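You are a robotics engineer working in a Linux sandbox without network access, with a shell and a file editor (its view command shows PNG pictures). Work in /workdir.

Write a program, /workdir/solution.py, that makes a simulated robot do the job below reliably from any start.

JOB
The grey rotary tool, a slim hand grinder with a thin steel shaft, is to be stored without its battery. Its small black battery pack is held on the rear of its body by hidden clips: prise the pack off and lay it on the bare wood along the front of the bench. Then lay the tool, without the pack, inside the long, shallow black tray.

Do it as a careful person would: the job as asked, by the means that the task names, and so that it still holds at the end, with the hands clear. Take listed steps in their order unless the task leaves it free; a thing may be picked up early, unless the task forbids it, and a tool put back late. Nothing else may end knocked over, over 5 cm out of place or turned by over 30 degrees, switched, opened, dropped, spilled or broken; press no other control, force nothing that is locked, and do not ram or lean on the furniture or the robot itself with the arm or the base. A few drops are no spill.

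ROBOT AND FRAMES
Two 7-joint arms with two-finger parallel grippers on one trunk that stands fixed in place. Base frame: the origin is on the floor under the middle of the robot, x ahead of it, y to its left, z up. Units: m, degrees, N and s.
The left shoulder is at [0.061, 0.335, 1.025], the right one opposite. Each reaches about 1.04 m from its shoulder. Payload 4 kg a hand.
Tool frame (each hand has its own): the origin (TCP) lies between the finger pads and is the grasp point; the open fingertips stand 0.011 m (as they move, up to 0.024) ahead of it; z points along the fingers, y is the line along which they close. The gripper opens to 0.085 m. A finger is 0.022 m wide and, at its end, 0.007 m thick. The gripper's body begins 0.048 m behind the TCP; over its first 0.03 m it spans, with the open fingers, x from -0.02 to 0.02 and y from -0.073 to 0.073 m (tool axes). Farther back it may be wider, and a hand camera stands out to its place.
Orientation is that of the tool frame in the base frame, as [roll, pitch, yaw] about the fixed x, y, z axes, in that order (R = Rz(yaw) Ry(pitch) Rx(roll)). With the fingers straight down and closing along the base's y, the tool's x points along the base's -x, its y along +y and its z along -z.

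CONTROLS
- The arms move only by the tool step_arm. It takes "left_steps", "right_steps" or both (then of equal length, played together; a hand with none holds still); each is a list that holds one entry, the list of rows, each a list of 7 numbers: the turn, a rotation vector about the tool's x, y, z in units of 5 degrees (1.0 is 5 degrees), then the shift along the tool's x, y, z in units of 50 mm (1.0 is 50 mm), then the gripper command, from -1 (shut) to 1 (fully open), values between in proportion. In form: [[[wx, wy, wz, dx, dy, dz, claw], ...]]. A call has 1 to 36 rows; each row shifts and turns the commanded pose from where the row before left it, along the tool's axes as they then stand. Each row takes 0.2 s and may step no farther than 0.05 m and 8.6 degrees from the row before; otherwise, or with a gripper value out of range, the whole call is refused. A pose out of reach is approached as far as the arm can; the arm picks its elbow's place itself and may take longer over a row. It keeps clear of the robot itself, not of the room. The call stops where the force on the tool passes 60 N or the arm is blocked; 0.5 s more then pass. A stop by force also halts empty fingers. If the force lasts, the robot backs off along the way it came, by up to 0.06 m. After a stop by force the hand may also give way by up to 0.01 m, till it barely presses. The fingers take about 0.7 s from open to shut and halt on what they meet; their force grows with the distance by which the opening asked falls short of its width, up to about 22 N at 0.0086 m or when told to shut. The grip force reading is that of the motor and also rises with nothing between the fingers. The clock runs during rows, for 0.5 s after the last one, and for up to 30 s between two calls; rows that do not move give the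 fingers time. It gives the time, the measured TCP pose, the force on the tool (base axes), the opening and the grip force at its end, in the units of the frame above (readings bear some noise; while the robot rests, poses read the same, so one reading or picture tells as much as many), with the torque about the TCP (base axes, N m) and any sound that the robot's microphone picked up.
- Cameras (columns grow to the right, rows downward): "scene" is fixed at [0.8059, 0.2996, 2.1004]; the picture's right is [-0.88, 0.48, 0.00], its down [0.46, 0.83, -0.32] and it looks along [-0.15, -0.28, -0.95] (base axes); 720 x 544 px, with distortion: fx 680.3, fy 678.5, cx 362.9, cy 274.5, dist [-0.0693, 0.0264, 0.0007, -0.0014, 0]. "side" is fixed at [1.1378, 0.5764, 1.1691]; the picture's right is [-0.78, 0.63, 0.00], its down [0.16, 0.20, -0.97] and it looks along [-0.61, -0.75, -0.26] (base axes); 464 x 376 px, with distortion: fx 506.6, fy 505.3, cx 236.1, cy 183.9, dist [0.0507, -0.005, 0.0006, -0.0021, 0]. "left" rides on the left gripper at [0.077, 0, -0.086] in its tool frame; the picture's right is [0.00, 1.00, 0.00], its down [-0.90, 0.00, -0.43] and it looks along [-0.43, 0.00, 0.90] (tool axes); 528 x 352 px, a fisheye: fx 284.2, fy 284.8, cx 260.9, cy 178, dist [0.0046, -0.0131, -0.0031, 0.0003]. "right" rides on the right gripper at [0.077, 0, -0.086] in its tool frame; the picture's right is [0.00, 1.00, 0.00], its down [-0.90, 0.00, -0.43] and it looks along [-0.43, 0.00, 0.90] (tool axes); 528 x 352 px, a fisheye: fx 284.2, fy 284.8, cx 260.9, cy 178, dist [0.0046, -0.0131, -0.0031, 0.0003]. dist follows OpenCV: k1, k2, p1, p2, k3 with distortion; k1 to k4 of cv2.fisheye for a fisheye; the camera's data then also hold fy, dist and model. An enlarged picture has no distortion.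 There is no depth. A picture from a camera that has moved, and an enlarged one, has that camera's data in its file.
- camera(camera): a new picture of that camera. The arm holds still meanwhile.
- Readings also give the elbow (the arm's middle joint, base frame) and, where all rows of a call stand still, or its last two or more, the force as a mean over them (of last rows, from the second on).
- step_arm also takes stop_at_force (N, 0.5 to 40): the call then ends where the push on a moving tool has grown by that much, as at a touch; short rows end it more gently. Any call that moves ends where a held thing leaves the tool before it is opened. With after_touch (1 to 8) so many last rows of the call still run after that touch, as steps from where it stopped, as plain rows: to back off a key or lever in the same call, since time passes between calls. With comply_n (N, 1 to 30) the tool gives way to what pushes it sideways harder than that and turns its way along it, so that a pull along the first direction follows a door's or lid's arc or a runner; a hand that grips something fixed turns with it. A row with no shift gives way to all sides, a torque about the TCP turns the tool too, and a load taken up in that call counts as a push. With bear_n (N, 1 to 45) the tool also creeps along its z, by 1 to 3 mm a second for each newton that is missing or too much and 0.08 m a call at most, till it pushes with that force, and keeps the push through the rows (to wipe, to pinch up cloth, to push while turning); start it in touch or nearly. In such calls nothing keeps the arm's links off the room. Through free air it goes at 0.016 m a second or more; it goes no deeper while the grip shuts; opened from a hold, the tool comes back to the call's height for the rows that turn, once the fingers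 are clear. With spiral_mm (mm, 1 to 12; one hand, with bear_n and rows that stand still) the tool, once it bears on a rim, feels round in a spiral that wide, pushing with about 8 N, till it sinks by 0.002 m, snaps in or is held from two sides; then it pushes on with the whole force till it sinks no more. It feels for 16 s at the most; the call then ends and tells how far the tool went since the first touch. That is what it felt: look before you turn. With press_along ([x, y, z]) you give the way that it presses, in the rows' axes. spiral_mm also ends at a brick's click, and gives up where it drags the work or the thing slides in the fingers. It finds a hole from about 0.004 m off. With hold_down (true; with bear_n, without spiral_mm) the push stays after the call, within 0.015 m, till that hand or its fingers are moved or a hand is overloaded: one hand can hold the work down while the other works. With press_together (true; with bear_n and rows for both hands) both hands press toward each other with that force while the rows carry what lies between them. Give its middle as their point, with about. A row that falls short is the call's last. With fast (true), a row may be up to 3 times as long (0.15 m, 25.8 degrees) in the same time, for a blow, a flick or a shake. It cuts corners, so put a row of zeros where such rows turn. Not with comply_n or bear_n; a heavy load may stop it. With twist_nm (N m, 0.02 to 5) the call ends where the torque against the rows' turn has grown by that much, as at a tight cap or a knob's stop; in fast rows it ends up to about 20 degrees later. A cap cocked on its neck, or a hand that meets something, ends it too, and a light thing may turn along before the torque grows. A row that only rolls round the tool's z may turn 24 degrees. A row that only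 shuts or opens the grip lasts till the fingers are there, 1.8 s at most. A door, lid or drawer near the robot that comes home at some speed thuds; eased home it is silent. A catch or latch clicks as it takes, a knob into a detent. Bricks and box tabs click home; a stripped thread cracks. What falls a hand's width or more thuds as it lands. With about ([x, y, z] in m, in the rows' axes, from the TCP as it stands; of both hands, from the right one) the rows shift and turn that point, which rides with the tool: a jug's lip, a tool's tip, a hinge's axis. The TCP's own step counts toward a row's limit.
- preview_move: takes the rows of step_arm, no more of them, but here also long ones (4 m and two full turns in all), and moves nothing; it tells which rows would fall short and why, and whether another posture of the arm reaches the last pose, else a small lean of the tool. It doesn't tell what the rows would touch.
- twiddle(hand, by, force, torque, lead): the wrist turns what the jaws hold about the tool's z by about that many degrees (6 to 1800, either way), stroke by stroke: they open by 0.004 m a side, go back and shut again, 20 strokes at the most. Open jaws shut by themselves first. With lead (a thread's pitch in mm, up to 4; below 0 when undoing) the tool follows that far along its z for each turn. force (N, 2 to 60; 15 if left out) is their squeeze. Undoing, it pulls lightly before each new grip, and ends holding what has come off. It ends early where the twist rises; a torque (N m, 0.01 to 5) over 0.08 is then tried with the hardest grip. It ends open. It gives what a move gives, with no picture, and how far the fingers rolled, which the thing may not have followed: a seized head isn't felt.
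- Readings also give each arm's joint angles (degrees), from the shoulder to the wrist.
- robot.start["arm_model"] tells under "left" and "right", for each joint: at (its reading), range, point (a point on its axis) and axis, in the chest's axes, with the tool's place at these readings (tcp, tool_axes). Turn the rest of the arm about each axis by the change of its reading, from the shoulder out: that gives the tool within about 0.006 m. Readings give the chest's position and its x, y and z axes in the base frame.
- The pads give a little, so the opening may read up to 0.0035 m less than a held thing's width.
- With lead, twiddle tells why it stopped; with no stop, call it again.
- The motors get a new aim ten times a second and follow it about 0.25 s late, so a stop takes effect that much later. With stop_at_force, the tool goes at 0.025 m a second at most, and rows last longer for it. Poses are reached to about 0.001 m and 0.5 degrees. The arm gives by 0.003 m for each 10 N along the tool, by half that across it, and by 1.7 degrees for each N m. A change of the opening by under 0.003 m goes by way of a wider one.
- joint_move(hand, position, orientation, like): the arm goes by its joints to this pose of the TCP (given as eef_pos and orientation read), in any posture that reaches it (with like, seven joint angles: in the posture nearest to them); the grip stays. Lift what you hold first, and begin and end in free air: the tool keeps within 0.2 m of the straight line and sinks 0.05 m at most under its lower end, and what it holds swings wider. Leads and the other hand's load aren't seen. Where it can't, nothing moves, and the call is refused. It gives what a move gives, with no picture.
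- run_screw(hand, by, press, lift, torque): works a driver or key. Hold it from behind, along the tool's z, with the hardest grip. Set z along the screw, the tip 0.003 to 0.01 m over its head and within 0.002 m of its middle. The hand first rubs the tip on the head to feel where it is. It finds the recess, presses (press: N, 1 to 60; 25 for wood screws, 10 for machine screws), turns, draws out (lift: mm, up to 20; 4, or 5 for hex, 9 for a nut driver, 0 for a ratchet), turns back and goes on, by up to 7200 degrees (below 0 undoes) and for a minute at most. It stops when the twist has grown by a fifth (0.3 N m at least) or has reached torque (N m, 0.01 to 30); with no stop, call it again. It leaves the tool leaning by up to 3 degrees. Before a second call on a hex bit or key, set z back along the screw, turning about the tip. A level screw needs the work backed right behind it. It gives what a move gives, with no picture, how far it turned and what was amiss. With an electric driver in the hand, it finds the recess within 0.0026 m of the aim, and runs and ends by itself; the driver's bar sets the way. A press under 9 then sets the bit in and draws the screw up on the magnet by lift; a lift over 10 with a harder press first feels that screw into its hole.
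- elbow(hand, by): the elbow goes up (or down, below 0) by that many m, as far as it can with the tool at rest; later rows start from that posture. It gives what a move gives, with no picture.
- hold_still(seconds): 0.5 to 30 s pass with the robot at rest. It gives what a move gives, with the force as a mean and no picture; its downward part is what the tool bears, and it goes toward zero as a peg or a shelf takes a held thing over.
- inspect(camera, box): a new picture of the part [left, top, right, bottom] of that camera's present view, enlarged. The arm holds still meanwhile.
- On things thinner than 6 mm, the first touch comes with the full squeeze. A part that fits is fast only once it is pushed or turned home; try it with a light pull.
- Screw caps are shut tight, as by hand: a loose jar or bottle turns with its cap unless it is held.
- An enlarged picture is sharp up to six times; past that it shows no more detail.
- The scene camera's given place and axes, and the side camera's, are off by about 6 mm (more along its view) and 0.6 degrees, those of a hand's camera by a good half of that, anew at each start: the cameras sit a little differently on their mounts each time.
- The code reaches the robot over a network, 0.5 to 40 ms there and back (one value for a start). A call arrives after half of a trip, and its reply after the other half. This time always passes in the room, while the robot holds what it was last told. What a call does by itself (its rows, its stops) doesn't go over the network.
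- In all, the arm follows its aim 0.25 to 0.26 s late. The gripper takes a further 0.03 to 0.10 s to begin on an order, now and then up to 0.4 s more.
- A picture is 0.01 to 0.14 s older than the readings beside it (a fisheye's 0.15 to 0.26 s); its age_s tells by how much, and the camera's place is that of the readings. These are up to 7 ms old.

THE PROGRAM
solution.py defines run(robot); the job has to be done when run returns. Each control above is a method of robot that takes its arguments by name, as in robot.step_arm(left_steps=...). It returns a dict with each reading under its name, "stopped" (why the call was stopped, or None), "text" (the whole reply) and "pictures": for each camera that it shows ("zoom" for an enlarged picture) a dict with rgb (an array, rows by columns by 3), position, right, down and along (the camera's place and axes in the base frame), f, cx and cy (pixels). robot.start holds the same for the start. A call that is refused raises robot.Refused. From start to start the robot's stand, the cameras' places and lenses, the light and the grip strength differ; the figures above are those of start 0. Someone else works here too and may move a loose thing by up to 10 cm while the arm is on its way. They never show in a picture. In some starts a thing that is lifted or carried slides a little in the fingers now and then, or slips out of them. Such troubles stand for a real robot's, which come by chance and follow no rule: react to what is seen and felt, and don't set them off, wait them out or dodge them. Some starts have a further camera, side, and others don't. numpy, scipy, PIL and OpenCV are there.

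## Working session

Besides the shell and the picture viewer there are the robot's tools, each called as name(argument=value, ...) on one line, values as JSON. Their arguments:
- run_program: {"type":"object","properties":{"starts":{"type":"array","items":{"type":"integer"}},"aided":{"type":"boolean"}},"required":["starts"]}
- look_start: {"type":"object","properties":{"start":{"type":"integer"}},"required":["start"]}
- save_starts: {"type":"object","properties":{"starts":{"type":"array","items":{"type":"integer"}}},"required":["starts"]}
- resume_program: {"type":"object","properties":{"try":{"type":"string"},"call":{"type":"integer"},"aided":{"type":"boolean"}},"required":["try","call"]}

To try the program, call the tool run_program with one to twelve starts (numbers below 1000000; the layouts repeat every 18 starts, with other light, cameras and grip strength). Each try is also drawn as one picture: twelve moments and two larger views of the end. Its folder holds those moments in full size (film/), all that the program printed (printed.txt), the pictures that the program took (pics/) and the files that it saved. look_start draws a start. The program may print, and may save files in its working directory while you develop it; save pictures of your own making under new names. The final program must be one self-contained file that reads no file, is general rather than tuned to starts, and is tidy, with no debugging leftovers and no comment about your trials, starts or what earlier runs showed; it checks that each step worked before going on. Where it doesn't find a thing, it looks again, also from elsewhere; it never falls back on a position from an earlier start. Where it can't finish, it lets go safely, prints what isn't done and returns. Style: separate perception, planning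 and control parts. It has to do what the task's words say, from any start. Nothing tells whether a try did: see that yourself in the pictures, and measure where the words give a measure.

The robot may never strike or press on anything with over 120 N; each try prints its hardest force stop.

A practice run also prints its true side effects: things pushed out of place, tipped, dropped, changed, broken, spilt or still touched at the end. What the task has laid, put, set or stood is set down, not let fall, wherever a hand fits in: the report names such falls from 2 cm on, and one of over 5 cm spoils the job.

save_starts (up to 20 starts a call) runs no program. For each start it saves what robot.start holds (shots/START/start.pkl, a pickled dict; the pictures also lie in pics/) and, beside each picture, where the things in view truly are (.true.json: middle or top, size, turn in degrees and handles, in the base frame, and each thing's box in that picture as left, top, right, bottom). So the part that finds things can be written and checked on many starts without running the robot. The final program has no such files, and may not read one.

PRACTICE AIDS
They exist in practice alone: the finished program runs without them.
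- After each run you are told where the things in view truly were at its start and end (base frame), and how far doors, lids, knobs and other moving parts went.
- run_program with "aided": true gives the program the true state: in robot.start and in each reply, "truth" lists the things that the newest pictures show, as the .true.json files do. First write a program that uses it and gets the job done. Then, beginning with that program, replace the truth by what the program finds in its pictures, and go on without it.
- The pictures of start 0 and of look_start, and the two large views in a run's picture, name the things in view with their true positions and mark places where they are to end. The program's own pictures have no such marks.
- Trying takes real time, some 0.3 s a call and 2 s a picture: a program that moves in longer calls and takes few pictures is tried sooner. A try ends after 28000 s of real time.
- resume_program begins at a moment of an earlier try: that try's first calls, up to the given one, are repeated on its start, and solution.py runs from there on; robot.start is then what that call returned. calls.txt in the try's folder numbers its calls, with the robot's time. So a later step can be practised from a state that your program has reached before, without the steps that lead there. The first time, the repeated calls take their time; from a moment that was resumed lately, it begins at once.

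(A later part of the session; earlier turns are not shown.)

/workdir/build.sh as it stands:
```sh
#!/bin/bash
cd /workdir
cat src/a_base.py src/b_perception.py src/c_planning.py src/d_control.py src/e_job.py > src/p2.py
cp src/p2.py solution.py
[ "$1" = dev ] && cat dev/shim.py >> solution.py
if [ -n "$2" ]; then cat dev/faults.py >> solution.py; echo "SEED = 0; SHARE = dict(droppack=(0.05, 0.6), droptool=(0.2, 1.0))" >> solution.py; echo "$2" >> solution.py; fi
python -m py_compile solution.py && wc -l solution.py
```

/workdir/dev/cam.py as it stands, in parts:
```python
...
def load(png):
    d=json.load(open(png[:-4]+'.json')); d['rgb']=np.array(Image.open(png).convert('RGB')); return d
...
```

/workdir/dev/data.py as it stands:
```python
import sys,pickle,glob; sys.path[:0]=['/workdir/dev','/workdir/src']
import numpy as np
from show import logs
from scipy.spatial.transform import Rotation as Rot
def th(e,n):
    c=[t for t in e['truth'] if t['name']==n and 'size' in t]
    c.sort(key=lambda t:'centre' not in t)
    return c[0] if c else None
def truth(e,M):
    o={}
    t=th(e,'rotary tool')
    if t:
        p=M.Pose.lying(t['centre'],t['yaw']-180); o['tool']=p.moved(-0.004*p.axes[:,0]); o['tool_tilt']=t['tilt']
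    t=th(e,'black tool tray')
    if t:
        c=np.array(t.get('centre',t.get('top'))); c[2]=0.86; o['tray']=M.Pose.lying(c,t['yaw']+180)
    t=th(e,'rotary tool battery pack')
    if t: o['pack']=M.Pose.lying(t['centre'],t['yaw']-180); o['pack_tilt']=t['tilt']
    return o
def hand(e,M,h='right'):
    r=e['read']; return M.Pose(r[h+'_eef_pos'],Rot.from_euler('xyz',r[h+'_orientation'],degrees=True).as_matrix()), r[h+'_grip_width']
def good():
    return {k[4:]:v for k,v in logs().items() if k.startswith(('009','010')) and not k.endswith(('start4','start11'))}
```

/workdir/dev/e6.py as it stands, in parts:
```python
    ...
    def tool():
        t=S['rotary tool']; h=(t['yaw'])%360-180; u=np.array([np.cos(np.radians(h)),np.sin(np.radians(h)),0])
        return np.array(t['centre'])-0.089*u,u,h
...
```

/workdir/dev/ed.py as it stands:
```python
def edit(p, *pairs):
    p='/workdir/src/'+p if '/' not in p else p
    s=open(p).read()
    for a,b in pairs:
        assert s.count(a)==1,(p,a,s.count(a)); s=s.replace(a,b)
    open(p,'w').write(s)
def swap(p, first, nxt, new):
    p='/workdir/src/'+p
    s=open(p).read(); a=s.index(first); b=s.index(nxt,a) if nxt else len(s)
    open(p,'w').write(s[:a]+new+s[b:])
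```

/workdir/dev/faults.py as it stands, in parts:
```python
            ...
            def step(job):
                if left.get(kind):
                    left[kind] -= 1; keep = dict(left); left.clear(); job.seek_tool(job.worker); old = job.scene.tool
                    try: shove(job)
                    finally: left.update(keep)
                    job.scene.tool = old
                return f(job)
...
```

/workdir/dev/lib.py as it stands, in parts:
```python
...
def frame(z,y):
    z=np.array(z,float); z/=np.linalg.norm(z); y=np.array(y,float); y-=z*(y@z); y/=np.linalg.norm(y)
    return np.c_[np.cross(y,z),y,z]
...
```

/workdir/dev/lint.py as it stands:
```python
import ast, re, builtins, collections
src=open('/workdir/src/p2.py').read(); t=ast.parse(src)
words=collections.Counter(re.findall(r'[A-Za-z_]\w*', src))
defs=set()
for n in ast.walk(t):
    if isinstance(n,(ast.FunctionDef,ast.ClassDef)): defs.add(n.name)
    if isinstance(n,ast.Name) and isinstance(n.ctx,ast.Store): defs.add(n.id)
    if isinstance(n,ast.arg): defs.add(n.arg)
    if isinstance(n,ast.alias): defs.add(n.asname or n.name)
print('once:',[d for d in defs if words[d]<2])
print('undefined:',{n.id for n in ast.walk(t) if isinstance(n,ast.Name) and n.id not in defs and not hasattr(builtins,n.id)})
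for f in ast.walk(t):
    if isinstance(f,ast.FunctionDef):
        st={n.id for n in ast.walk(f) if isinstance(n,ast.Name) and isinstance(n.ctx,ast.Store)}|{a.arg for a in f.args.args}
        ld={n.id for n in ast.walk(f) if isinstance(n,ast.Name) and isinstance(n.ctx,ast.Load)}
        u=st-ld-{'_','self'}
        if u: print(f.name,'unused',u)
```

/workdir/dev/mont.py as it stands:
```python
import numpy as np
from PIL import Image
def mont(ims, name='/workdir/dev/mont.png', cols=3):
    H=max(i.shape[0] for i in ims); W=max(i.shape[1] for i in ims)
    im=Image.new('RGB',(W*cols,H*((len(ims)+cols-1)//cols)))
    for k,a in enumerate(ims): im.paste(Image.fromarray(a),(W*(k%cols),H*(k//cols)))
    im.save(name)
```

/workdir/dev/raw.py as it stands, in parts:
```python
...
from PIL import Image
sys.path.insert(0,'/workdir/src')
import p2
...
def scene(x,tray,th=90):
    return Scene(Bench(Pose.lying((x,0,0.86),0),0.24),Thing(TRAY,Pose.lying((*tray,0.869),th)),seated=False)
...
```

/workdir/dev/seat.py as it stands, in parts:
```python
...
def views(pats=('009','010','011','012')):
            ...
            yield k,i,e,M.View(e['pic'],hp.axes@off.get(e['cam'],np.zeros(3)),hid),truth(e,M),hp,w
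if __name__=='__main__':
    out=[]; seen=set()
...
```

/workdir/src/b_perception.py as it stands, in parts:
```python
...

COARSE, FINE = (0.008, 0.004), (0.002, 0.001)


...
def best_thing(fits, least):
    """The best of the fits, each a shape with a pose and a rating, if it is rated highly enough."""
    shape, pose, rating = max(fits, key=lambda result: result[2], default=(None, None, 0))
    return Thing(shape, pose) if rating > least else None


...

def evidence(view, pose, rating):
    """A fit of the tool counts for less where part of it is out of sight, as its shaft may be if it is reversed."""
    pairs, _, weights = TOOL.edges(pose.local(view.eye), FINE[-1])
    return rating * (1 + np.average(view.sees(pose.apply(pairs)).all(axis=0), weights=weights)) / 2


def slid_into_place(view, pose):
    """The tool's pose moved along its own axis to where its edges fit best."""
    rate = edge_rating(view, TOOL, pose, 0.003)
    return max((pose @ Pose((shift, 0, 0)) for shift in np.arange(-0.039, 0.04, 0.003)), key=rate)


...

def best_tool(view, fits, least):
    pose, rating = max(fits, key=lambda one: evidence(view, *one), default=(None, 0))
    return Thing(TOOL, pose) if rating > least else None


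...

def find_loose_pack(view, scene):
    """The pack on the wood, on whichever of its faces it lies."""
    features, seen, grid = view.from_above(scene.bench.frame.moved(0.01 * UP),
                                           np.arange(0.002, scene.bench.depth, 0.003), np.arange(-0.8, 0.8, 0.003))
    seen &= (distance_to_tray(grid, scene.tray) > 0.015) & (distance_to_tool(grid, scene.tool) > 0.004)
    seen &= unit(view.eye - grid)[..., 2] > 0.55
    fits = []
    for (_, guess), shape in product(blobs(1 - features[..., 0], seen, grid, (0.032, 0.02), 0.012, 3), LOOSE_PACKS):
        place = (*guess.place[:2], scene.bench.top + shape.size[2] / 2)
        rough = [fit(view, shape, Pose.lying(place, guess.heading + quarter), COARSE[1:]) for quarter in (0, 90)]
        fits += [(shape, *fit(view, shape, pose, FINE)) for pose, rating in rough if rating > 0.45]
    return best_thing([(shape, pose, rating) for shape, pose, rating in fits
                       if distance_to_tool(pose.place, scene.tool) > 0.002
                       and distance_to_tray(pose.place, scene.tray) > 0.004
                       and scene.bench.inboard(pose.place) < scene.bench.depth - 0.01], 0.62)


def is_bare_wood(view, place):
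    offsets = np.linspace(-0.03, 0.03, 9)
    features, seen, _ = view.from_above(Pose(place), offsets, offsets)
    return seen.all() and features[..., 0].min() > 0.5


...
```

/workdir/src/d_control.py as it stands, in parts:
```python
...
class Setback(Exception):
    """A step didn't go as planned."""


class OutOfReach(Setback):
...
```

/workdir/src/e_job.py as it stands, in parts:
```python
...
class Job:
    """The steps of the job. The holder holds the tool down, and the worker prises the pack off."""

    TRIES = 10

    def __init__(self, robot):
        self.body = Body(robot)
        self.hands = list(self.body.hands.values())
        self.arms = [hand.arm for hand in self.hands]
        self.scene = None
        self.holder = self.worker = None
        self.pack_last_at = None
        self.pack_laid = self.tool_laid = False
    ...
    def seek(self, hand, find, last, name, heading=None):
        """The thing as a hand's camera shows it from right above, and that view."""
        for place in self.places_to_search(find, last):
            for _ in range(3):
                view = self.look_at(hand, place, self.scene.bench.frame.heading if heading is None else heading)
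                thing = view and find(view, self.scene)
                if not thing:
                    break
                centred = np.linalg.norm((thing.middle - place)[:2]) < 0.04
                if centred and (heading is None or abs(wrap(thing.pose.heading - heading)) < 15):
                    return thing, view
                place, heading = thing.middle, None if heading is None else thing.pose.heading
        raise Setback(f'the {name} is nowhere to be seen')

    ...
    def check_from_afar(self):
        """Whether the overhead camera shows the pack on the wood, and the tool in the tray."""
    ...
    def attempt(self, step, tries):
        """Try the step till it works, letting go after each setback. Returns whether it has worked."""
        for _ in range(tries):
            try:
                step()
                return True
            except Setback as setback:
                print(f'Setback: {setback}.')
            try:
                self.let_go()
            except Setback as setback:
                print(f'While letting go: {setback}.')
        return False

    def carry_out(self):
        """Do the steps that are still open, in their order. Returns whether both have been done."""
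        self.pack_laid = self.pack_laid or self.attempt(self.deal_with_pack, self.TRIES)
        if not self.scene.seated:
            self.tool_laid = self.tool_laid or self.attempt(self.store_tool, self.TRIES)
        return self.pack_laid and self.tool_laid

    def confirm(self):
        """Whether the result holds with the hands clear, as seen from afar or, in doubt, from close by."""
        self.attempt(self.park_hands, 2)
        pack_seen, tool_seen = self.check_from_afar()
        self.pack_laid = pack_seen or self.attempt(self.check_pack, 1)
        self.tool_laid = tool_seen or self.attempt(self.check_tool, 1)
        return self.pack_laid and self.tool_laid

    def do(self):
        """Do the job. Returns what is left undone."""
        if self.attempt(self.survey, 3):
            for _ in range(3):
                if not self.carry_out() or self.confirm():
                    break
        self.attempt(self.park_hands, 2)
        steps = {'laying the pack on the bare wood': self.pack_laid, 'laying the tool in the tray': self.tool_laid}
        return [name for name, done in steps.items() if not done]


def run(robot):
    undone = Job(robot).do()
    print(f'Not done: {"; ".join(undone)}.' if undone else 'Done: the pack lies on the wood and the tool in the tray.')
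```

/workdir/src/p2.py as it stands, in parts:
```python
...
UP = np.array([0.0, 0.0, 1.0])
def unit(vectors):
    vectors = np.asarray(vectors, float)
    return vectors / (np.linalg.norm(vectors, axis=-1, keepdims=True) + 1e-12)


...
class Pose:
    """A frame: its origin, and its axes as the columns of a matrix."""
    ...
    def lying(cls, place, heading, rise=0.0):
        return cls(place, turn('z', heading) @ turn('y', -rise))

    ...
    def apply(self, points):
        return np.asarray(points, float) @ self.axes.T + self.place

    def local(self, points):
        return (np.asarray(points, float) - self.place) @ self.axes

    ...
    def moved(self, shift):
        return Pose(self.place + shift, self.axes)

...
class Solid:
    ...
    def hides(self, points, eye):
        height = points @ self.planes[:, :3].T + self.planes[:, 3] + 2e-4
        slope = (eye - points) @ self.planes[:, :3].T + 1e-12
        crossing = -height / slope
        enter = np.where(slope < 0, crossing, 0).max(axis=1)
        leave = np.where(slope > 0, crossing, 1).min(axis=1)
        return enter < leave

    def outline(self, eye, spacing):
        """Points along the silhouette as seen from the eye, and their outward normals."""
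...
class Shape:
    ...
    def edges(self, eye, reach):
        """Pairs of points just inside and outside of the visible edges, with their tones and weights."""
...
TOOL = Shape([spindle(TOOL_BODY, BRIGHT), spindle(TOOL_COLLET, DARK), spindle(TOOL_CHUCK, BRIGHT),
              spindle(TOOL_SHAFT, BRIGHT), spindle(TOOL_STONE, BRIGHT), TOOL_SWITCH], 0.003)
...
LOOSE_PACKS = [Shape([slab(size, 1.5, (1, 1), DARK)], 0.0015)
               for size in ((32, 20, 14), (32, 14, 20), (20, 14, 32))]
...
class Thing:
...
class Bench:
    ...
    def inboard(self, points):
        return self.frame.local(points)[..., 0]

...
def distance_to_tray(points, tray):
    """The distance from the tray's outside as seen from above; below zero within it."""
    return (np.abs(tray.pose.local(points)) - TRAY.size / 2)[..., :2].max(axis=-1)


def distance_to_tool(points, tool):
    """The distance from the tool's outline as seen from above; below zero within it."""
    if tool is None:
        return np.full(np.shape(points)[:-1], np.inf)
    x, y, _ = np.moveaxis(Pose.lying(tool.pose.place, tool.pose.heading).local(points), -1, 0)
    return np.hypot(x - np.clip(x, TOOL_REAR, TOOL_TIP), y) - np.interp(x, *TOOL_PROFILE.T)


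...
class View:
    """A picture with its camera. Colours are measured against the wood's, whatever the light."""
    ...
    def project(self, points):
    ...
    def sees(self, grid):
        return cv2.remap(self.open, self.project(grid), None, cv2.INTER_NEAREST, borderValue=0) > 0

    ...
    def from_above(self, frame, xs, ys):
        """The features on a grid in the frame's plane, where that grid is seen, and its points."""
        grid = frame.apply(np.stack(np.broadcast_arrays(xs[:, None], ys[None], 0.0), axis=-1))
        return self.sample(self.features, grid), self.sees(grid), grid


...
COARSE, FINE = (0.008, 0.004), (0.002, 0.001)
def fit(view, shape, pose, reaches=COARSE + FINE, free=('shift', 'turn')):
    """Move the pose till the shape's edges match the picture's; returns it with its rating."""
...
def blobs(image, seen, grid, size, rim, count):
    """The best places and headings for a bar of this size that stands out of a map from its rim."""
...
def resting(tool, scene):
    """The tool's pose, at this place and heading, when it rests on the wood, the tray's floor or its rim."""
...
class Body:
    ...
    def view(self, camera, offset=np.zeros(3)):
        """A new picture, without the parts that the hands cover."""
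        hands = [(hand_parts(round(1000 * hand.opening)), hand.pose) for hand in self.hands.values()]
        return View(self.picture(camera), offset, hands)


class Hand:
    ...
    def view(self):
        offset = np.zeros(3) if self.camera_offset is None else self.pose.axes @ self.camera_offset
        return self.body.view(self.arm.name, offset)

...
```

View /workdir/dev/mont.png

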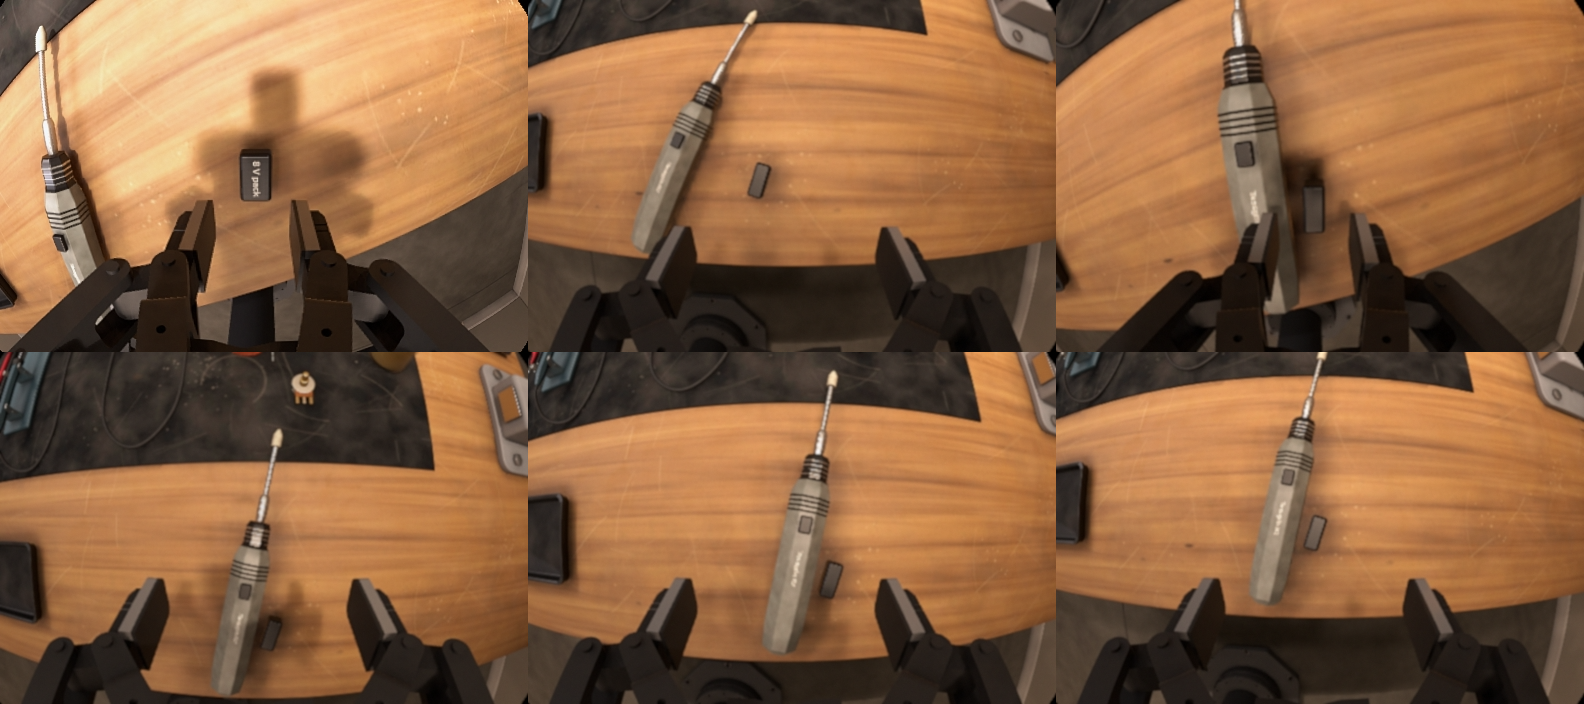

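```bash
cd /workdir/dev && ../build.sh >/dev/null; cat > packstat.py <<'EOF'
import sys; sys.path.insert(0,'/workdir/dev'); sys.path.insert(0,'/workdir/src')
from seat import *
import raw, time
from multiprocessing import Pool
from p2 import *
def cases():
    last={}
    for k,i,e,v,t,hp,w in views(('012','013','014','015','016','019','021')):
        L=last.setdefault(k,{}); L.update(t)
        if not all(n in L for n in ('tool','tray')) or L['tool'].place[2]>0.9 or w<0.03: continue
        if not any(s in e['tag'] for s in ('look_at','pack')): continue
        sc=raw.scene(L['tray'].place[0]-0.115,L['tray'].place[:2],L['tray'].heading); sc.tool=Thing(TOOL,resting(L['tool'],sc))
        P=L.get('pack')
        if P is not None and P.place[2]>0.885: P=None
        if P is None and i%3: continue
        yield k+'/%d'%i,v,sc,P
def cands(view,scene):
    features, seen, grid = view.from_above(scene.bench.frame.moved(0.01 * UP), np.arange(0.002, scene.bench.depth, 0.003), np.arange(-0.8, 0.8, 0.003))
    seen &= (distance_to_tray(grid, scene.tray) > 0.015) & (distance_to_tool(grid, scene.tool) > 0.004)
    seen &= unit(view.eye - grid)[..., 2] > 0.55
    fits = []
    dark=np.maximum(1 - features[..., 0], np.clip((-features[...,1]-0.3)/0.5,0,1)) if DARKBLOB else 1 - features[..., 0]
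    for (b, guess), shape in product(blobs(dark, seen, grid, (0.032, 0.02), 0.012, 3), LOOSE_PACKS):
        place = (*guess.place[:2], scene.bench.top + shape.size[2] / 2)
        rough = [fit(view, shape, Pose.lying(place, guess.heading + quarter), COARSE[1:]) for quarter in (0, 90)]
        fits += [(shape, *fit(view, shape, pose, FINE),rating,b) for pose, rating in rough if rating > 0.3]
    out=[]
    for shape,pose,r,r0,b in fits:
        if not(distance_to_tool(pose.place, scene.tool) > 0.002 and distance_to_tray(pose.place, scene.tray) > 0.004 and scene.bench.inboard(pose.place) < scene.bench.depth - 0.01): continue
        pairs,_,wts=shape.edges(pose.local(view.eye),0.001); share=np.average(view.sees(pose.apply(pairs)).all(axis=0),weights=wts)
        f,_,_=view.from_above(pose.moved(shape.size[2]/2*UP),np.linspace(-.4,.4,7)*shape.size[0],np.linspace(-.4,.4,5)*shape.size[1])
        out.append(dict(place=pose.place,size=shape.size[2],r=r,r0=r0,b=b,share=share,wood=np.median(f[...,0]),light=np.median(f[...,1]),warm=np.median(f[...,2]),inb=scene.bench.inboard(pose.place)))
    return out
DARKBLOB=int(sys.argv[1]) if len(sys.argv)>1 else 0
def one(c):
    n,v,sc,P=c
    vis=P is not None and v.sees(P.apply([[[0.016,0,0],[-0.016,0,0],[0,0.01,0],[0,-0.01,0]]])).all() and unit(v.eye-P.place)[2]>0.65
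    return n,P,vis,cands(v,sc)
if __name__=='__main__':
    C=list(cases()); print(len(C))
    with Pool(2) as p: R=p.map(one,C,4)
    pickle.dump(R,open('/tmp/packstat%d.pkl'%DARKBLOB,'wb'))
EOF
cat > packstat2.py <<'EOF'
import sys,pickle,numpy as np; sys.path.insert(0,'/workdir/src')
R=pickle.load(open('/tmp/packstat%s.pkl'%sys.argv[1],'rb'))
T=[];F=[]
fm=lambda c:' '.join('%s %.2f'%(k,c[k]) for k in ('r','r0','b','share','wood','light','warm','inb'))
for n,P,vis,cs in R:
    t=[c for c in cs if P is not None and np.linalg.norm((c['place']-P.place)[:2])<0.012]
    f=[c for c in cs if P is None or np.linalg.norm((c['place']-P.place)[:2])>0.03]
    if vis and not t: print('MISSED',n)
    if vis and t: T.append((n,max(t,key=lambda c:c['r'])))
    if f: F.append((n,max(f,key=lambda c:c['r'])))
print(len(T),len(F))
for n,c in sorted(T,key=lambda x:x[1]['r'])[:14]: print('T',n,fm(c))
for n,c in sorted(F,key=lambda x:-x[1]['r'])[:16]: print('F',n,fm(c))
for k in ('r0','b','light','wood','share'): print(k,np.percentile([c[k] for n,c in T],[0,2,50,98,100]).round(2))
EOF
OMP_NUM_THREADS=1 timeout 570 python packstat.py 0; python packstat2.py 0
```

```text
645Traceback (most recent call last):
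  File "/workdir/dev/packstat2.py", line 2, in <module>
    R=pickle.load(open('/tmp/packstat%s.pkl'%sys.argv[1],'rb'))
                  ~~~~^^^^^^^^^^^^^^^^^^^^^^^^^^^^^^^^^^^^^^^^
FileNotFoundError: [Errno 2] No such file or directory: '/tmp/packstat0.pkl'
```

```bash
cd /workdir/dev && sed -i 's/        if P is None and i%3: continue/        if (P is None and i%6) or (P is not None and unit(v.eye-P.place)[2]<0.65 and i%4): continue/' packstat.py && OMP_NUM_THREADS=1 OPENCV_FOR_THREADS_NUM=1 OPENBLAS_NUM_THREADS=1 python packstat.py 0; python packstat2.py 0
```

```text
436
323 418
T 021_start35/49 r 0.42 r0 0.46 b 0.64 share 1.00 wood 0.03 light -0.48 warm 0.42 inb 0.08
T 021_start35/39 r 0.43 r0 0.46 b 0.64 share 1.00 wood 0.02 light -0.50 warm 0.41 inb 0.08
T 021_start35/78 r 0.43 r0 0.62 b 0.61 share 1.00 wood 0.03 light -0.56 warm 0.42 inb 0.08
T 021_start35/19 r 0.43 r0 0.47 b 0.63 share 1.00 wood 0.04 light -0.52 warm 0.42 inb 0.08
T 021_start35/59 r 0.44 r0 0.47 b 0.64 share 1.00 wood 0.02 light -0.52 warm 0.41 inb 0.08
T 021_start35/65 r 0.52 r0 0.65 b 0.62 share 1.00 wood 0.03 light -1.07 warm 0.43 inb 0.08
T 021_start35/15 r 0.52 r0 0.67 b 0.61 share 1.00 wood 0.02 light -1.04 warm 0.42 inb 0.08
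T 021_start35/13 r 0.54 r0 0.71 b 0.64 share 1.00 wood 0.00 light -0.93 warm 0.35 inb 0.08
T 021_start35/63 r 0.54 r0 0.73 b 0.62 share 1.00 wood 0.00 light -0.98 warm 0.38 inb 0.08
T 021_start35/28 r 0.54 r0 0.65 b 0.68 share 1.00 wood 0.00 light -0.73 warm 0.29 inb 0.08
T 021_start35/58 r 0.54 r0 0.65 b 0.68 share 1.00 wood 0.00 light -0.71 warm 0.28 inb 0.08
T 021_start35/87 r 0.54 r0 0.65 b 0.68 share 1.00 wood 0.00 light -0.71 warm 0.28 inb 0.08
T 021_start35/82 r 0.54 r0 0.72 b 0.63 share 1.00 wood 0.00 light -0.92 warm 0.36 inb 0.08
T 021_start35/38 r 0.54 r0 0.66 b 0.66 share 1.00 wood 0.00 light -0.71 warm 0.29 inb 0.08
F 016_start18/23 r 0.82 r0 0.93 b 0.40 share 0.53 wood 0.17 light -1.29 warm 0.72 inb 0.09
F 016_start18/22 r 0.79 r0 0.79 b 0.42 share 0.60 wood 0.14 light -1.30 warm 0.69 inb 0.12
F 021_start31/14 r 0.73 r0 0.78 b 0.34 share 0.45 wood 0.18 light -1.21 warm 0.63 inb 0.19
F 016_start17/17 r 0.60 r0 0.41 b 0.34 share 0.31 wood 0.00 light -1.00 warm 0.33 inb 0.06
F 021_start33/14 r 0.54 r0 0.68 b 0.50 share 0.59 wood 0.00 light -1.56 warm 0.45 inb 0.18
F 015_start11/11 r 0.50 r0 0.43 b 0.34 share 0.02 wood 0.00 light -1.14 warm 0.36 inb 0.03
F 015_start10/6 r 0.50 r0 0.65 b 0.33 share 0.76 wood 0.00 light -1.06 warm 0.40 inb 0.03
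F 021_start34/8 r 0.50 r0 0.52 b 0.50 share 0.69 wood 0.00 light 0.03 warm 0.12 inb 0.10
F 021_start35/10 r 0.50 r0 0.42 b 0.36 share 0.16 wood 0.14 light -1.17 warm 0.65 inb 0.03
F 014_start8/6 r 0.47 r0 0.64 b 0.35 share 0.78 wood 0.00 light -1.12 warm 0.31 inb 0.02
F 014_start2/88 r 0.46 r0 0.42 b 0.28 share 0.05 wood 0.21 light -1.16 warm 0.65 inb 0.13
F 015_start9/6 r 0.46 r0 0.56 b 0.31 share 0.76 wood 0.00 light -1.30 warm 0.41 inb 0.02
F 021_start31/6 r 0.45 r0 0.64 b 0.33 share 0.77 wood 0.00 light -1.12 warm 0.34 inb 0.03
F 021_start34/6 r 0.45 r0 0.60 b 0.33 share 0.79 wood 0.00 light -1.05 warm 0.15 inb 0.03
F 012_start1/6 r 0.44 r0 0.66 b 0.33 share 0.81 wood 0.00 light -1.12 warm 0.46 inb 0.03
F 014_start7/8 r 0.44 r0 0.52 b 0.46 share 1.00 wood 0.00 light 0.05 warm 0.24 inb 0.14
r0 [0.46 0.65 0.79 0.91 0.93]
b [0.51 0.53 0.79 0.93 0.94]
light [-1.17 -0.96 -0.55 -0.11 -0.1 ]
wood [0.   0.   0.   0.07 0.17]
share [0.63 0.67 1.   1.   1.  ]
```

```bash
cd /workdir/dev && cat > /tmp/t4.py <<'EOF'
import sys,pickle,numpy as np; sys.path.insert(0,'/workdir/src')
R=pickle.load(open('/tmp/packstat0.pkl','rb'))
S={'b+r*sh':lambda c:c['b']+c['r']*c['share'],'b+ev':lambda c:c['b']+c['r']*(1+c['share'])/2,'b+r0*sh':lambda c:c['b']+c['r0']*c['share'],'2b+ev':lambda c:2*c['b']+c['r']*(1+c['share'])/2, 'b*ev':lambda c:c['b']*c['r']*(1+c['share'])/2}
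for name,s in S.items():
    T=[];F=[]
    for n,P,vis,cs in R:
        cs=[c for c in cs if c['r0']>0.4]
        t=[s(c) for c in cs if P is not None and np.linalg.norm((c['place']-P.place)[:2])<0.012]
        f=[s(c) for c in cs if P is None or np.linalg.norm((c['place']-P.place)[:2])>0.03]
        if vis: T.append((round(max(t,default=0),2),n))
        if f: F.append((round(max(f),2),n))
    print(name,[float(x) for x,n in sorted(T)[:12]],[(float(x),n[4:]) for x,n in sorted(F)[::-1][:6]])
EOF
python /tmp/t4.py
```

```text
b+r*sh [1.03, 1.06, 1.06, 1.07, 1.07, 1.12, 1.12, 1.13, 1.13, 1.13, 1.13, 1.13] [(1.15, 'start33/14'), (1.08, 'start12/10'), (0.95, 'start18/17'), (0.91, 'start34/8'), (0.9, 'start18/22'), (0.9, 'start7/8')]
b+ev [1.03, 1.06, 1.06, 1.07, 1.07, 1.12, 1.12, 1.13, 1.13, 1.13, 1.13, 1.13] [(1.15, 'start33/14'), (1.08, 'start12/10'), (1.05, 'start18/22'), (1.03, 'start18/23'), (0.95, 'start18/17'), (0.92, 'start34/8')]
b+r0*sh [1.1, 1.1, 1.1, 1.11, 1.23, 1.24, 1.26, 1.27, 1.27, 1.27, 1.27, 1.28] [(1.43, 'start33/14'), (1.32, 'start12/10'), (1.06, 'start18/17'), (0.99, 'start7/6'), (0.99, 'start4/6'), (0.98, 'start34/8')]
2b+ev [1.64, 1.64, 1.66, 1.66, 1.66, 1.67, 1.68, 1.68, 1.68, 1.68, 1.68, 1.69] [(1.79, 'start33/14'), (1.78, 'start12/10'), (1.48, 'start18/17'), (1.47, 'start18/22'), (1.43, 'start34/8'), (1.42, 'start18/23')]
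b*ev [0.26, 0.27, 0.27, 0.27, 0.28, 0.31, 0.32, 0.32, 0.32, 0.32, 0.32, 0.32] [(0.32, 'start33/14'), (0.27, 'start18/22'), (0.27, 'start12/10'), (0.25, 'start18/23'), (0.22, 'start18/17'), (0.21, 'start34/8')]
```

```bash
cd /workdir/dev && cat > /tmp/t5.py <<'EOF'
import sys,pickle,numpy as np; sys.path[:0]=['/workdir/src','/workdir/dev']
from mont import mont
import p2, cv2
R=pickle.load(open('/tmp/packstat0.pkl','rb'))
ims=[]
for n,P,vis,cs in R:
    f=[(c['b']+c['r']*c['share'],c) for c in cs if c['r0']>0.4 and (P is None or np.linalg.norm((c['place']-P.place)[:2])>0.03)]
    if f and max(x for x,c in f)>0.895:
        s,c=max(f,key=lambda x:x[0]); print(n,None if P is None else P.place,{k:np.round(v,3).tolist() for k,v in c.items()})
        e=pickle.load(open('/workdir/runs/%s/log.pkl'%n.split('/')[0],'rb'))[int(n.split('/')[1])]
        im=e['pic']['rgb'].copy(); cv2.circle(im,tuple(int(x) for x in p2.View(e['pic']).project(c['place'])),16,(0,255,0),1); ims.append(im)
mont(ims)
EOF
python /tmp/t5.py
```

```text
014_start7/8 [ 0.779 -0.368  0.867] {'place': [0.821, -0.208, 0.867], 'size': 0.014, 'r': 0.436, 'r0': 0.522, 'b': 0.460999995470047, 'share': 1.0, 'wood': 0.0, 'light': 0.054999999701976776, 'warm': 0.23800000548362732, 'inb': 0.136}
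015_start12/10 [ 0.696 -0.232  0.867] {'place': [0.671, -0.11, 0.867], 'size': 0.014, 'r': 0.383, 'r0': 0.615, 'b': 0.699999988079071, 'share': 1.0, 'wood': 0.0, 'light': 0.023000000044703484, 'warm': 0.31299999356269836, 'inb': 0.036}
016_start18/17 [ 0.78  -0.377  0.867] {'place': [0.818, -0.216, 0.87], 'size': 0.02, 'r': 0.427, 'r0': 0.497, 'b': 0.5260000228881836, 'share': 1.0, 'wood': 0.0, 'light': -0.0949999988079071, 'warm': 0.27900001406669617, 'inb': 0.133}
016_start18/22 [ 0.78  -0.377  0.867] {'place': [0.807, -0.133, 0.87], 'size': 0.02, 'r': 0.792, 'r0': 0.789, 'b': 0.4189999997615814, 'share': 0.601, 'wood': 0.1420000046491623, 'light': -1.2949999570846558, 'warm': 0.6909999847412109, 'inb': 0.122}
021_start33/14 [ 0.727 -0.37   0.867] {'place': [0.815, -0.118, 0.87], 'size': 0.02, 'r': 0.498, 'r0': 0.702, 'b': 0.6489999890327454, 'share': 1.0, 'wood': 0.12600000202655792, 'light': -1.1510000228881836, 'warm': 0.5350000262260437, 'inb': 0.18}
021_start34/8 [ 0.729 -0.366  0.867] {'place': [0.771, -0.202, 0.867], 'size': 0.014, 'r': 0.414, 'r0': 0.479, 'b': 0.4970000088214874, 'share': 1.0, 'wood': 0.0, 'light': 0.052000001072883606, 'warm': 0.04600000008940697, 'inb': 0.136}
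```

View /workdir/dev/mont.png

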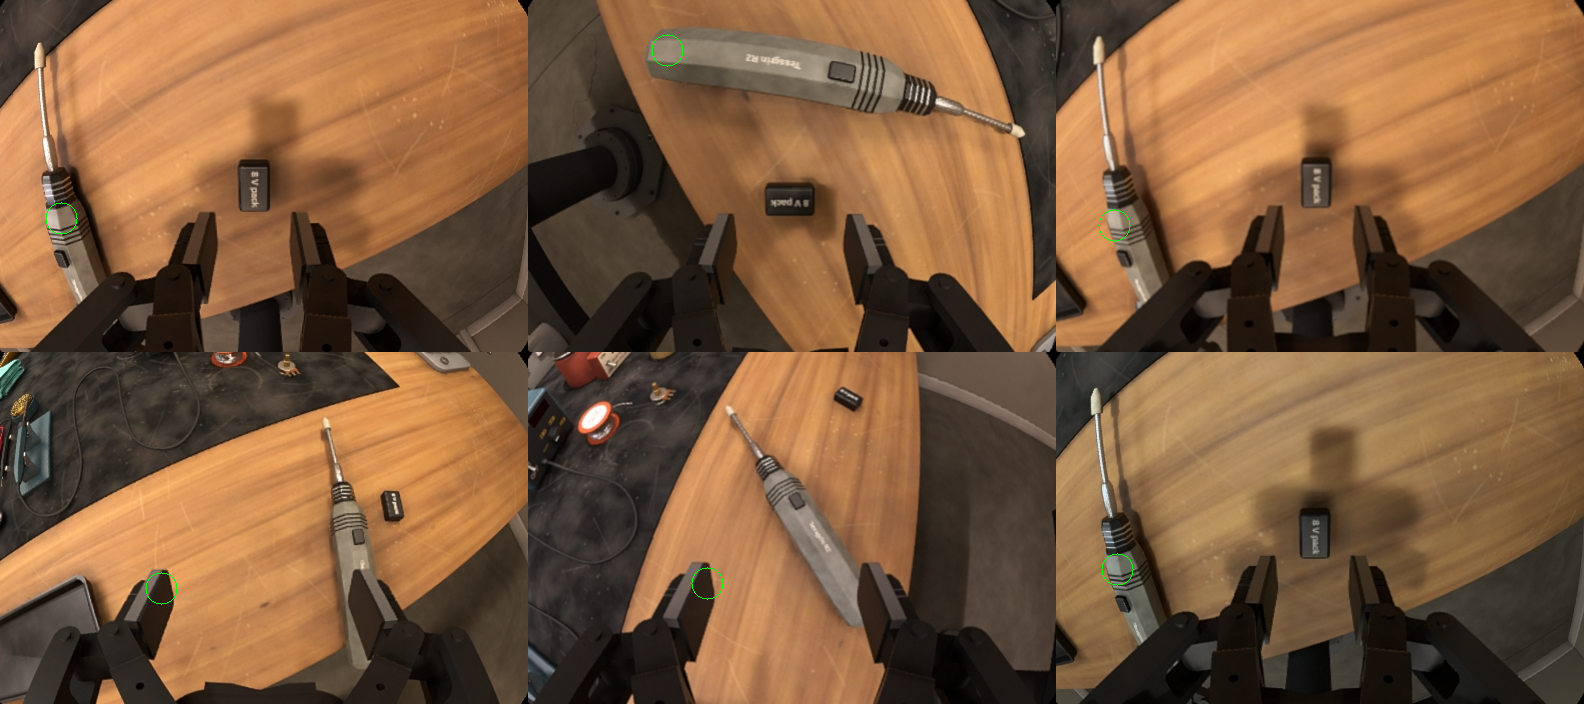

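```bash
cd /workdir && cat > /tmp/e5.py <<'EOF'
import sys; sys.path.insert(0,'/workdir/dev')
from ed import edit, swap
swap('b_perception.py','def evidence(view, pose, rating):','def slid_into_place(','')
edit('b_perception.py',
('''COARSE, FINE = (0.008, 0.004), (0.002, 0.001)
''','''def share_in_view(view, shape, pose):
    """How much of the shape's outline lies in the picture and isn't covered by a hand."""
    pairs, _, weights = shape.edges(pose.local(view.eye), 0.001)
    return np.average(view.sees(pose.apply(pairs)).all(axis=0), weights=weights)


COARSE, FINE = (0.008, 0.004), (0.002, 0.001)
'''),
('''def best_tool(view, fits, least):
    pose, rating = max(fits, key=lambda one: evidence(view, *one), default=(None, 0))
''','''def best_tool(view, fits, least):
    """The best of the fits. One counts for less if part of it is out of sight, as a reversed tool's shaft may be."""
    pose, rating = max(fits, key=lambda one: one[1] * (1 + share_in_view(view, TOOL, one[0])), default=(None, 0))
'''))
swap('b_perception.py','def find_loose_pack(view, scene):','def is_bare_wood(','''def behind_tool(view, grid, tool):
    """Which points of the grid the tool's body hides from the camera."""
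    hidden = np.zeros(grid.shape[:-1], bool)
    if tool:
        near = distance_to_tool(grid, tool) < 0.05
        hidden[near] = TOOL.parts[0].hides(tool.pose.local(grid[near]), tool.pose.local(view.eye))
    return hidden


def find_loose_pack(view, scene):
    """The pack on the wood, on whichever of its faces it lies: rated by how it stands out, and by its outline."""
    features, seen, grid = view.from_above(scene.bench.frame.moved(0.01 * UP),
                                           np.arange(0.002, scene.bench.depth, 0.003), np.arange(-0.8, 0.8, 0.003))
    seen &= (distance_to_tray(grid, scene.tray) > 0.015) & (distance_to_tool(grid, scene.tool) > 0.004)
    seen &= (unit(view.eye - grid)[..., 2] > 0.55) & ~behind_tool(view, grid, scene.tool)
    guesses, fits = blobs(1 - features[..., 0], seen, grid, (0.032, 0.02), 0.012, 3), []
    for (contrast, guess), shape, quarter in product(guesses, LOOSE_PACKS, (0, 90)):
        start = Pose.lying((*guess.place[:2], scene.bench.top + shape.size[2] / 2), guess.heading + quarter)
        pose, rating = fit(view, shape, start, COARSE[1:])
        if rating > 0.4 and contrast > 0.3:
            pose, rating = fit(view, shape, pose, FINE)
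            fits.append((shape, pose, contrast + rating * share_in_view(view, shape, pose)))
    return best_thing([(shape, pose, rating) for shape, pose, rating in fits
                       if distance_to_tool(pose.place, scene.tool) > 0.002
                       and distance_to_tray(pose.place, scene.tray) > 0.004
                       and scene.bench.inboard(pose.place) < scene.bench.depth - 0.01], 0.97)


''')
edit('d_control.py',('''    """A step didn't go as planned."""

''','''    """A step didn't go as planned. Its cost is how many of the step's tries it uses up."""
    cost = 1


class Missing(Setback):
    """A thing wasn't found, even by a search of the whole bench."""
    cost = 4

'''))
edit('e_job.py',("raise Setback(f'the {name} is nowhere to be seen')","raise Missing(f'the {name} is nowhere to be seen')"),
('''    TRIES = 10
''','''    ROUNDS, TRIES = 3, 8
'''),
('''        for _ in range(tries):
            try:
                step()
                return True
            except Setback as setback:
                print(f'Setback: {setback}.')
''','''        while tries > 0:
            try:
                step()
                return True
            except Setback as setback:
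                print(f'Setback: {setback}.')
                tries -= setback.cost
'''))
swap('e_job.py','    def carry_out(self):','def run(robot):','''    def confirm(self):
        """Whether the result holds with the hands clear, as seen from afar or, in doubt, from close by."""
        self.attempt(self.park_hands, 2)
        pack_seen, tool_seen = self.check_from_afar()
        self.pack_laid = pack_seen or self.attempt(self.check_pack, 1)
        self.tool_laid = tool_seen or self.attempt(self.check_tool, 1)
        return self.pack_laid and self.tool_laid

    def carry_out(self):
        """Do the steps that are still open, in their order. Returns whether the result has been confirmed."""
        self.pack_laid = self.pack_laid or self.attempt(self.deal_with_pack, self.TRIES)
        if self.scene.seated:
            return False
        self.tool_laid = self.tool_laid or self.attempt(self.store_tool, self.TRIES)
        return self.confirm()

    def do(self):
        """Do the job. Returns what is left undone."""
        if self.attempt(self.survey, self.TRIES):
            for _ in range(self.ROUNDS):
                if self.carry_out():
                    break
        self.attempt(self.park_hands, 2)
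        steps = {'laying the pack on the bare wood': self.pack_laid, 'laying the tool in the tray': self.tool_laid}
        return [name for name, done in steps.items() if not done]


''')
EOF
python /tmp/e5.py; ./build.sh; python dev/lint.py; cd dev; cat > packreg.py <<'EOF'
from packstat import *
def three(c):
    n,v,sc,P=c
    vis=P is not None and v.sees(P.apply([[[0.016,0,0],[-0.016,0,0],[0,0.01,0],[0,-0.01,0]]])).all() and unit(v.eye-P.place)[2]>0.65
    f=find_loose_pack(v,sc)
    if f is None: return n,'MISS' if vis else 'ok-none'
    if P is None or np.linalg.norm((f.pose.place-P.place)[:2])>0.012: return n,'FALSE %s'%f.pose.place.round(3)
    if abs(f.pose.place[2]-P.place[2])>0.002 and vis and unit(v.eye-P.place)[2]>0.9: return n,'face'
    return n,'ok'
if __name__=='__main__':
    with Pool(2) as p: R=p.map(three,list(cases()),4)
    print([r for r in R if not r[1].startswith('ok')],len(R))
EOF
OMP_NUM_THREADS=1 OPENCV_FOR_THREADS_NUM=1 OPENBLAS_NUM_THREADS=1 python packreg.py
```

```text
1544 solution.py
once: ['run', '__matmul__']
undefined: {'refusal', 'setback'}
[('014_start2/70', 'face'), ('015_start2/66', 'face'), ('021_start35/15', 'face'), ('021_start35/19', 'MISS'), ('021_start35/39', 'MISS'), ('021_start35/49', 'MISS'), ('021_start35/59', 'MISS'), ('021_start35/63', 'face'), ('021_start35/65', 'face'), ('021_start35/78', 'MISS')] 436
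```

```bash
cd /workdir/dev && cat > /tmp/t6.py <<'EOF'
import sys; sys.argv=sys.argv[:1]; sys.path.insert(0,'/workdir/dev')
from packstat import *
import p2
bt=p2.best_thing
def spy(fits,least): print('   ',[(round(float(r),2),(s.size[2]*1000).round(),p.place[:2].round(3).tolist()) for s,p,r in sorted(fits,key=lambda f:-f[2])[:3]]); return bt(fits,least)
p2.best_thing=spy
bl=p2.blobs
def spy2(*a):
    r=bl(*a); print('   blobs',[(round(float(b),2),p.place[:2].round(3).tolist()) for b,p in r]); return r
p2.blobs=spy2
import seat
v0=seat.views
import packstat
packstat.views=lambda p: v0(('021_start35',))
for n,v,sc,P in packstat.cases():
    if n.split('/')[1] in ('10','13','15','16','17','18','19','28','78'): print(n,v.eye.round(3),P.place); p2.find_loose_pack(v,sc)
EOF
python /tmp/t6.py
```

```text
021_start35/10 [ 0.772 -0.311  1.044] [ 0.715 -0.291  0.87 ]
   blobs [(0.57, [0.715, -0.287]), (0.36, [0.685, -0.317]), (0.31, [0.811, -0.278])]
    [(1.12, np.float64(20.0), [0.716, -0.291]), (1.07, np.float64(32.0), [0.716, -0.291]), (1.06, np.float64(32.0), [0.713, -0.287])]
021_start35/13 [ 0.814 -0.282  1.139] [ 0.715 -0.291  0.87 ]
   blobs [(0.64, [0.712, -0.29]), (0.32, [0.754, -0.176]), (0.32, [0.757, -0.38])]
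    [(1.18, np.float64(20.0), [0.714, -0.292]), (1.17, np.float64(14.0), [0.714, -0.288]), (1.1, np.float64(32.0), [0.713, -0.286])]
021_start35/15 [ 0.82  -0.268  1.138] [ 0.715 -0.291  0.87 ]
   blobs [(0.61, [0.718, -0.29]), (0.32, [0.811, -0.278]), (0.31, [0.76, -0.161])]
    [(1.13, np.float64(14.0), [0.716, -0.288]), (1.06, np.float64(20.0), [0.717, -0.291]), (1.05, np.float64(20.0), [0.727, -0.285])]
021_start35/16 [ 0.757 -0.253  1.12 ] [ 0.715 -0.291  0.87 ]
   blobs [(0.53, [0.715, -0.29]), (0.32, [0.811, -0.278]), (0.32, [0.703, -0.155])]
    [(1.16, np.float64(20.0), [0.715, -0.29]), (1.16, np.float64(20.0), [0.715, -0.29]), (1.01, np.float64(14.0), [0.715, -0.286])]
021_start35/17 [ 0.716 -0.292  1.134] [ 0.715 -0.291  0.87 ]
   blobs [(0.55, [0.715, -0.29]), (0.31, [0.811, -0.278]), (0.31, [0.661, -0.398])]
    [(1.13, np.float64(20.0), [0.715, -0.291]), (1.03, np.float64(32.0), [0.711, -0.29]), (1.02, np.float64(32.0), [0.719, -0.292])]
021_start35/18 [ 0.76  -0.501  1.118] [ 0.715 -0.291  0.87 ]
   blobs [(0.68, [0.715, -0.29]), (0.43, [0.847, -0.281]), (0.42, [0.859, -0.752])]
    [(1.22, np.float64(20.0), [0.716, -0.291]), (1.21, np.float64(14.0), [0.723, -0.283]), (1.21, np.float64(14.0), [0.716, -0.286])]
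021_start35/19 [ 7.550e-01 -1.000e-03  1.124e+00] [ 0.715 -0.291  0.87 ]
   blobs [(0.37, [0.715, -0.29]), (0.35, [0.838, -0.287]), (0.32, [0.817, -0.281])]
    [(0.8, np.float64(14.0), [0.716, -0.292]), (0.78, np.float64(20.0), [0.716, -0.287]), (0.78, np.float64(20.0), [0.716, -0.287])]
021_start35/28 [ 0.76  -0.503  1.12 ] [ 0.715 -0.291  0.87 ]
   blobs [(0.68, [0.715, -0.29]), (0.42, [0.847, -0.281]), (0.42, [0.859, -0.752])]
    [(1.22, np.float64(14.0), [0.717, -0.287]), (1.22, np.float64(20.0), [0.716, -0.29]), (1.21, np.float64(14.0), [0.723, -0.283])]
021_start35/78 [ 0.757 -0.003  1.122] [ 0.715 -0.291  0.87 ]
   blobs [(0.34, [0.712, -0.29]), (0.32, [0.838, -0.284]), (0.32, [0.7, -0.095])]
    [(0.77, np.float64(14.0), [0.713, -0.29]), (0.74, np.float64(20.0), [0.713, -0.286]), (0.74, np.float64(20.0), [0.713, -0.286])]
```

```bash
cd /workdir && ./build.sh dev "FAULTS = dict(droppack=1, droptool=2); SHARE['droptool'] = (0.05, 0.8); SHARE['droppack'] = (0.0, 0.7)"
```

```text
1663 solution.py
```

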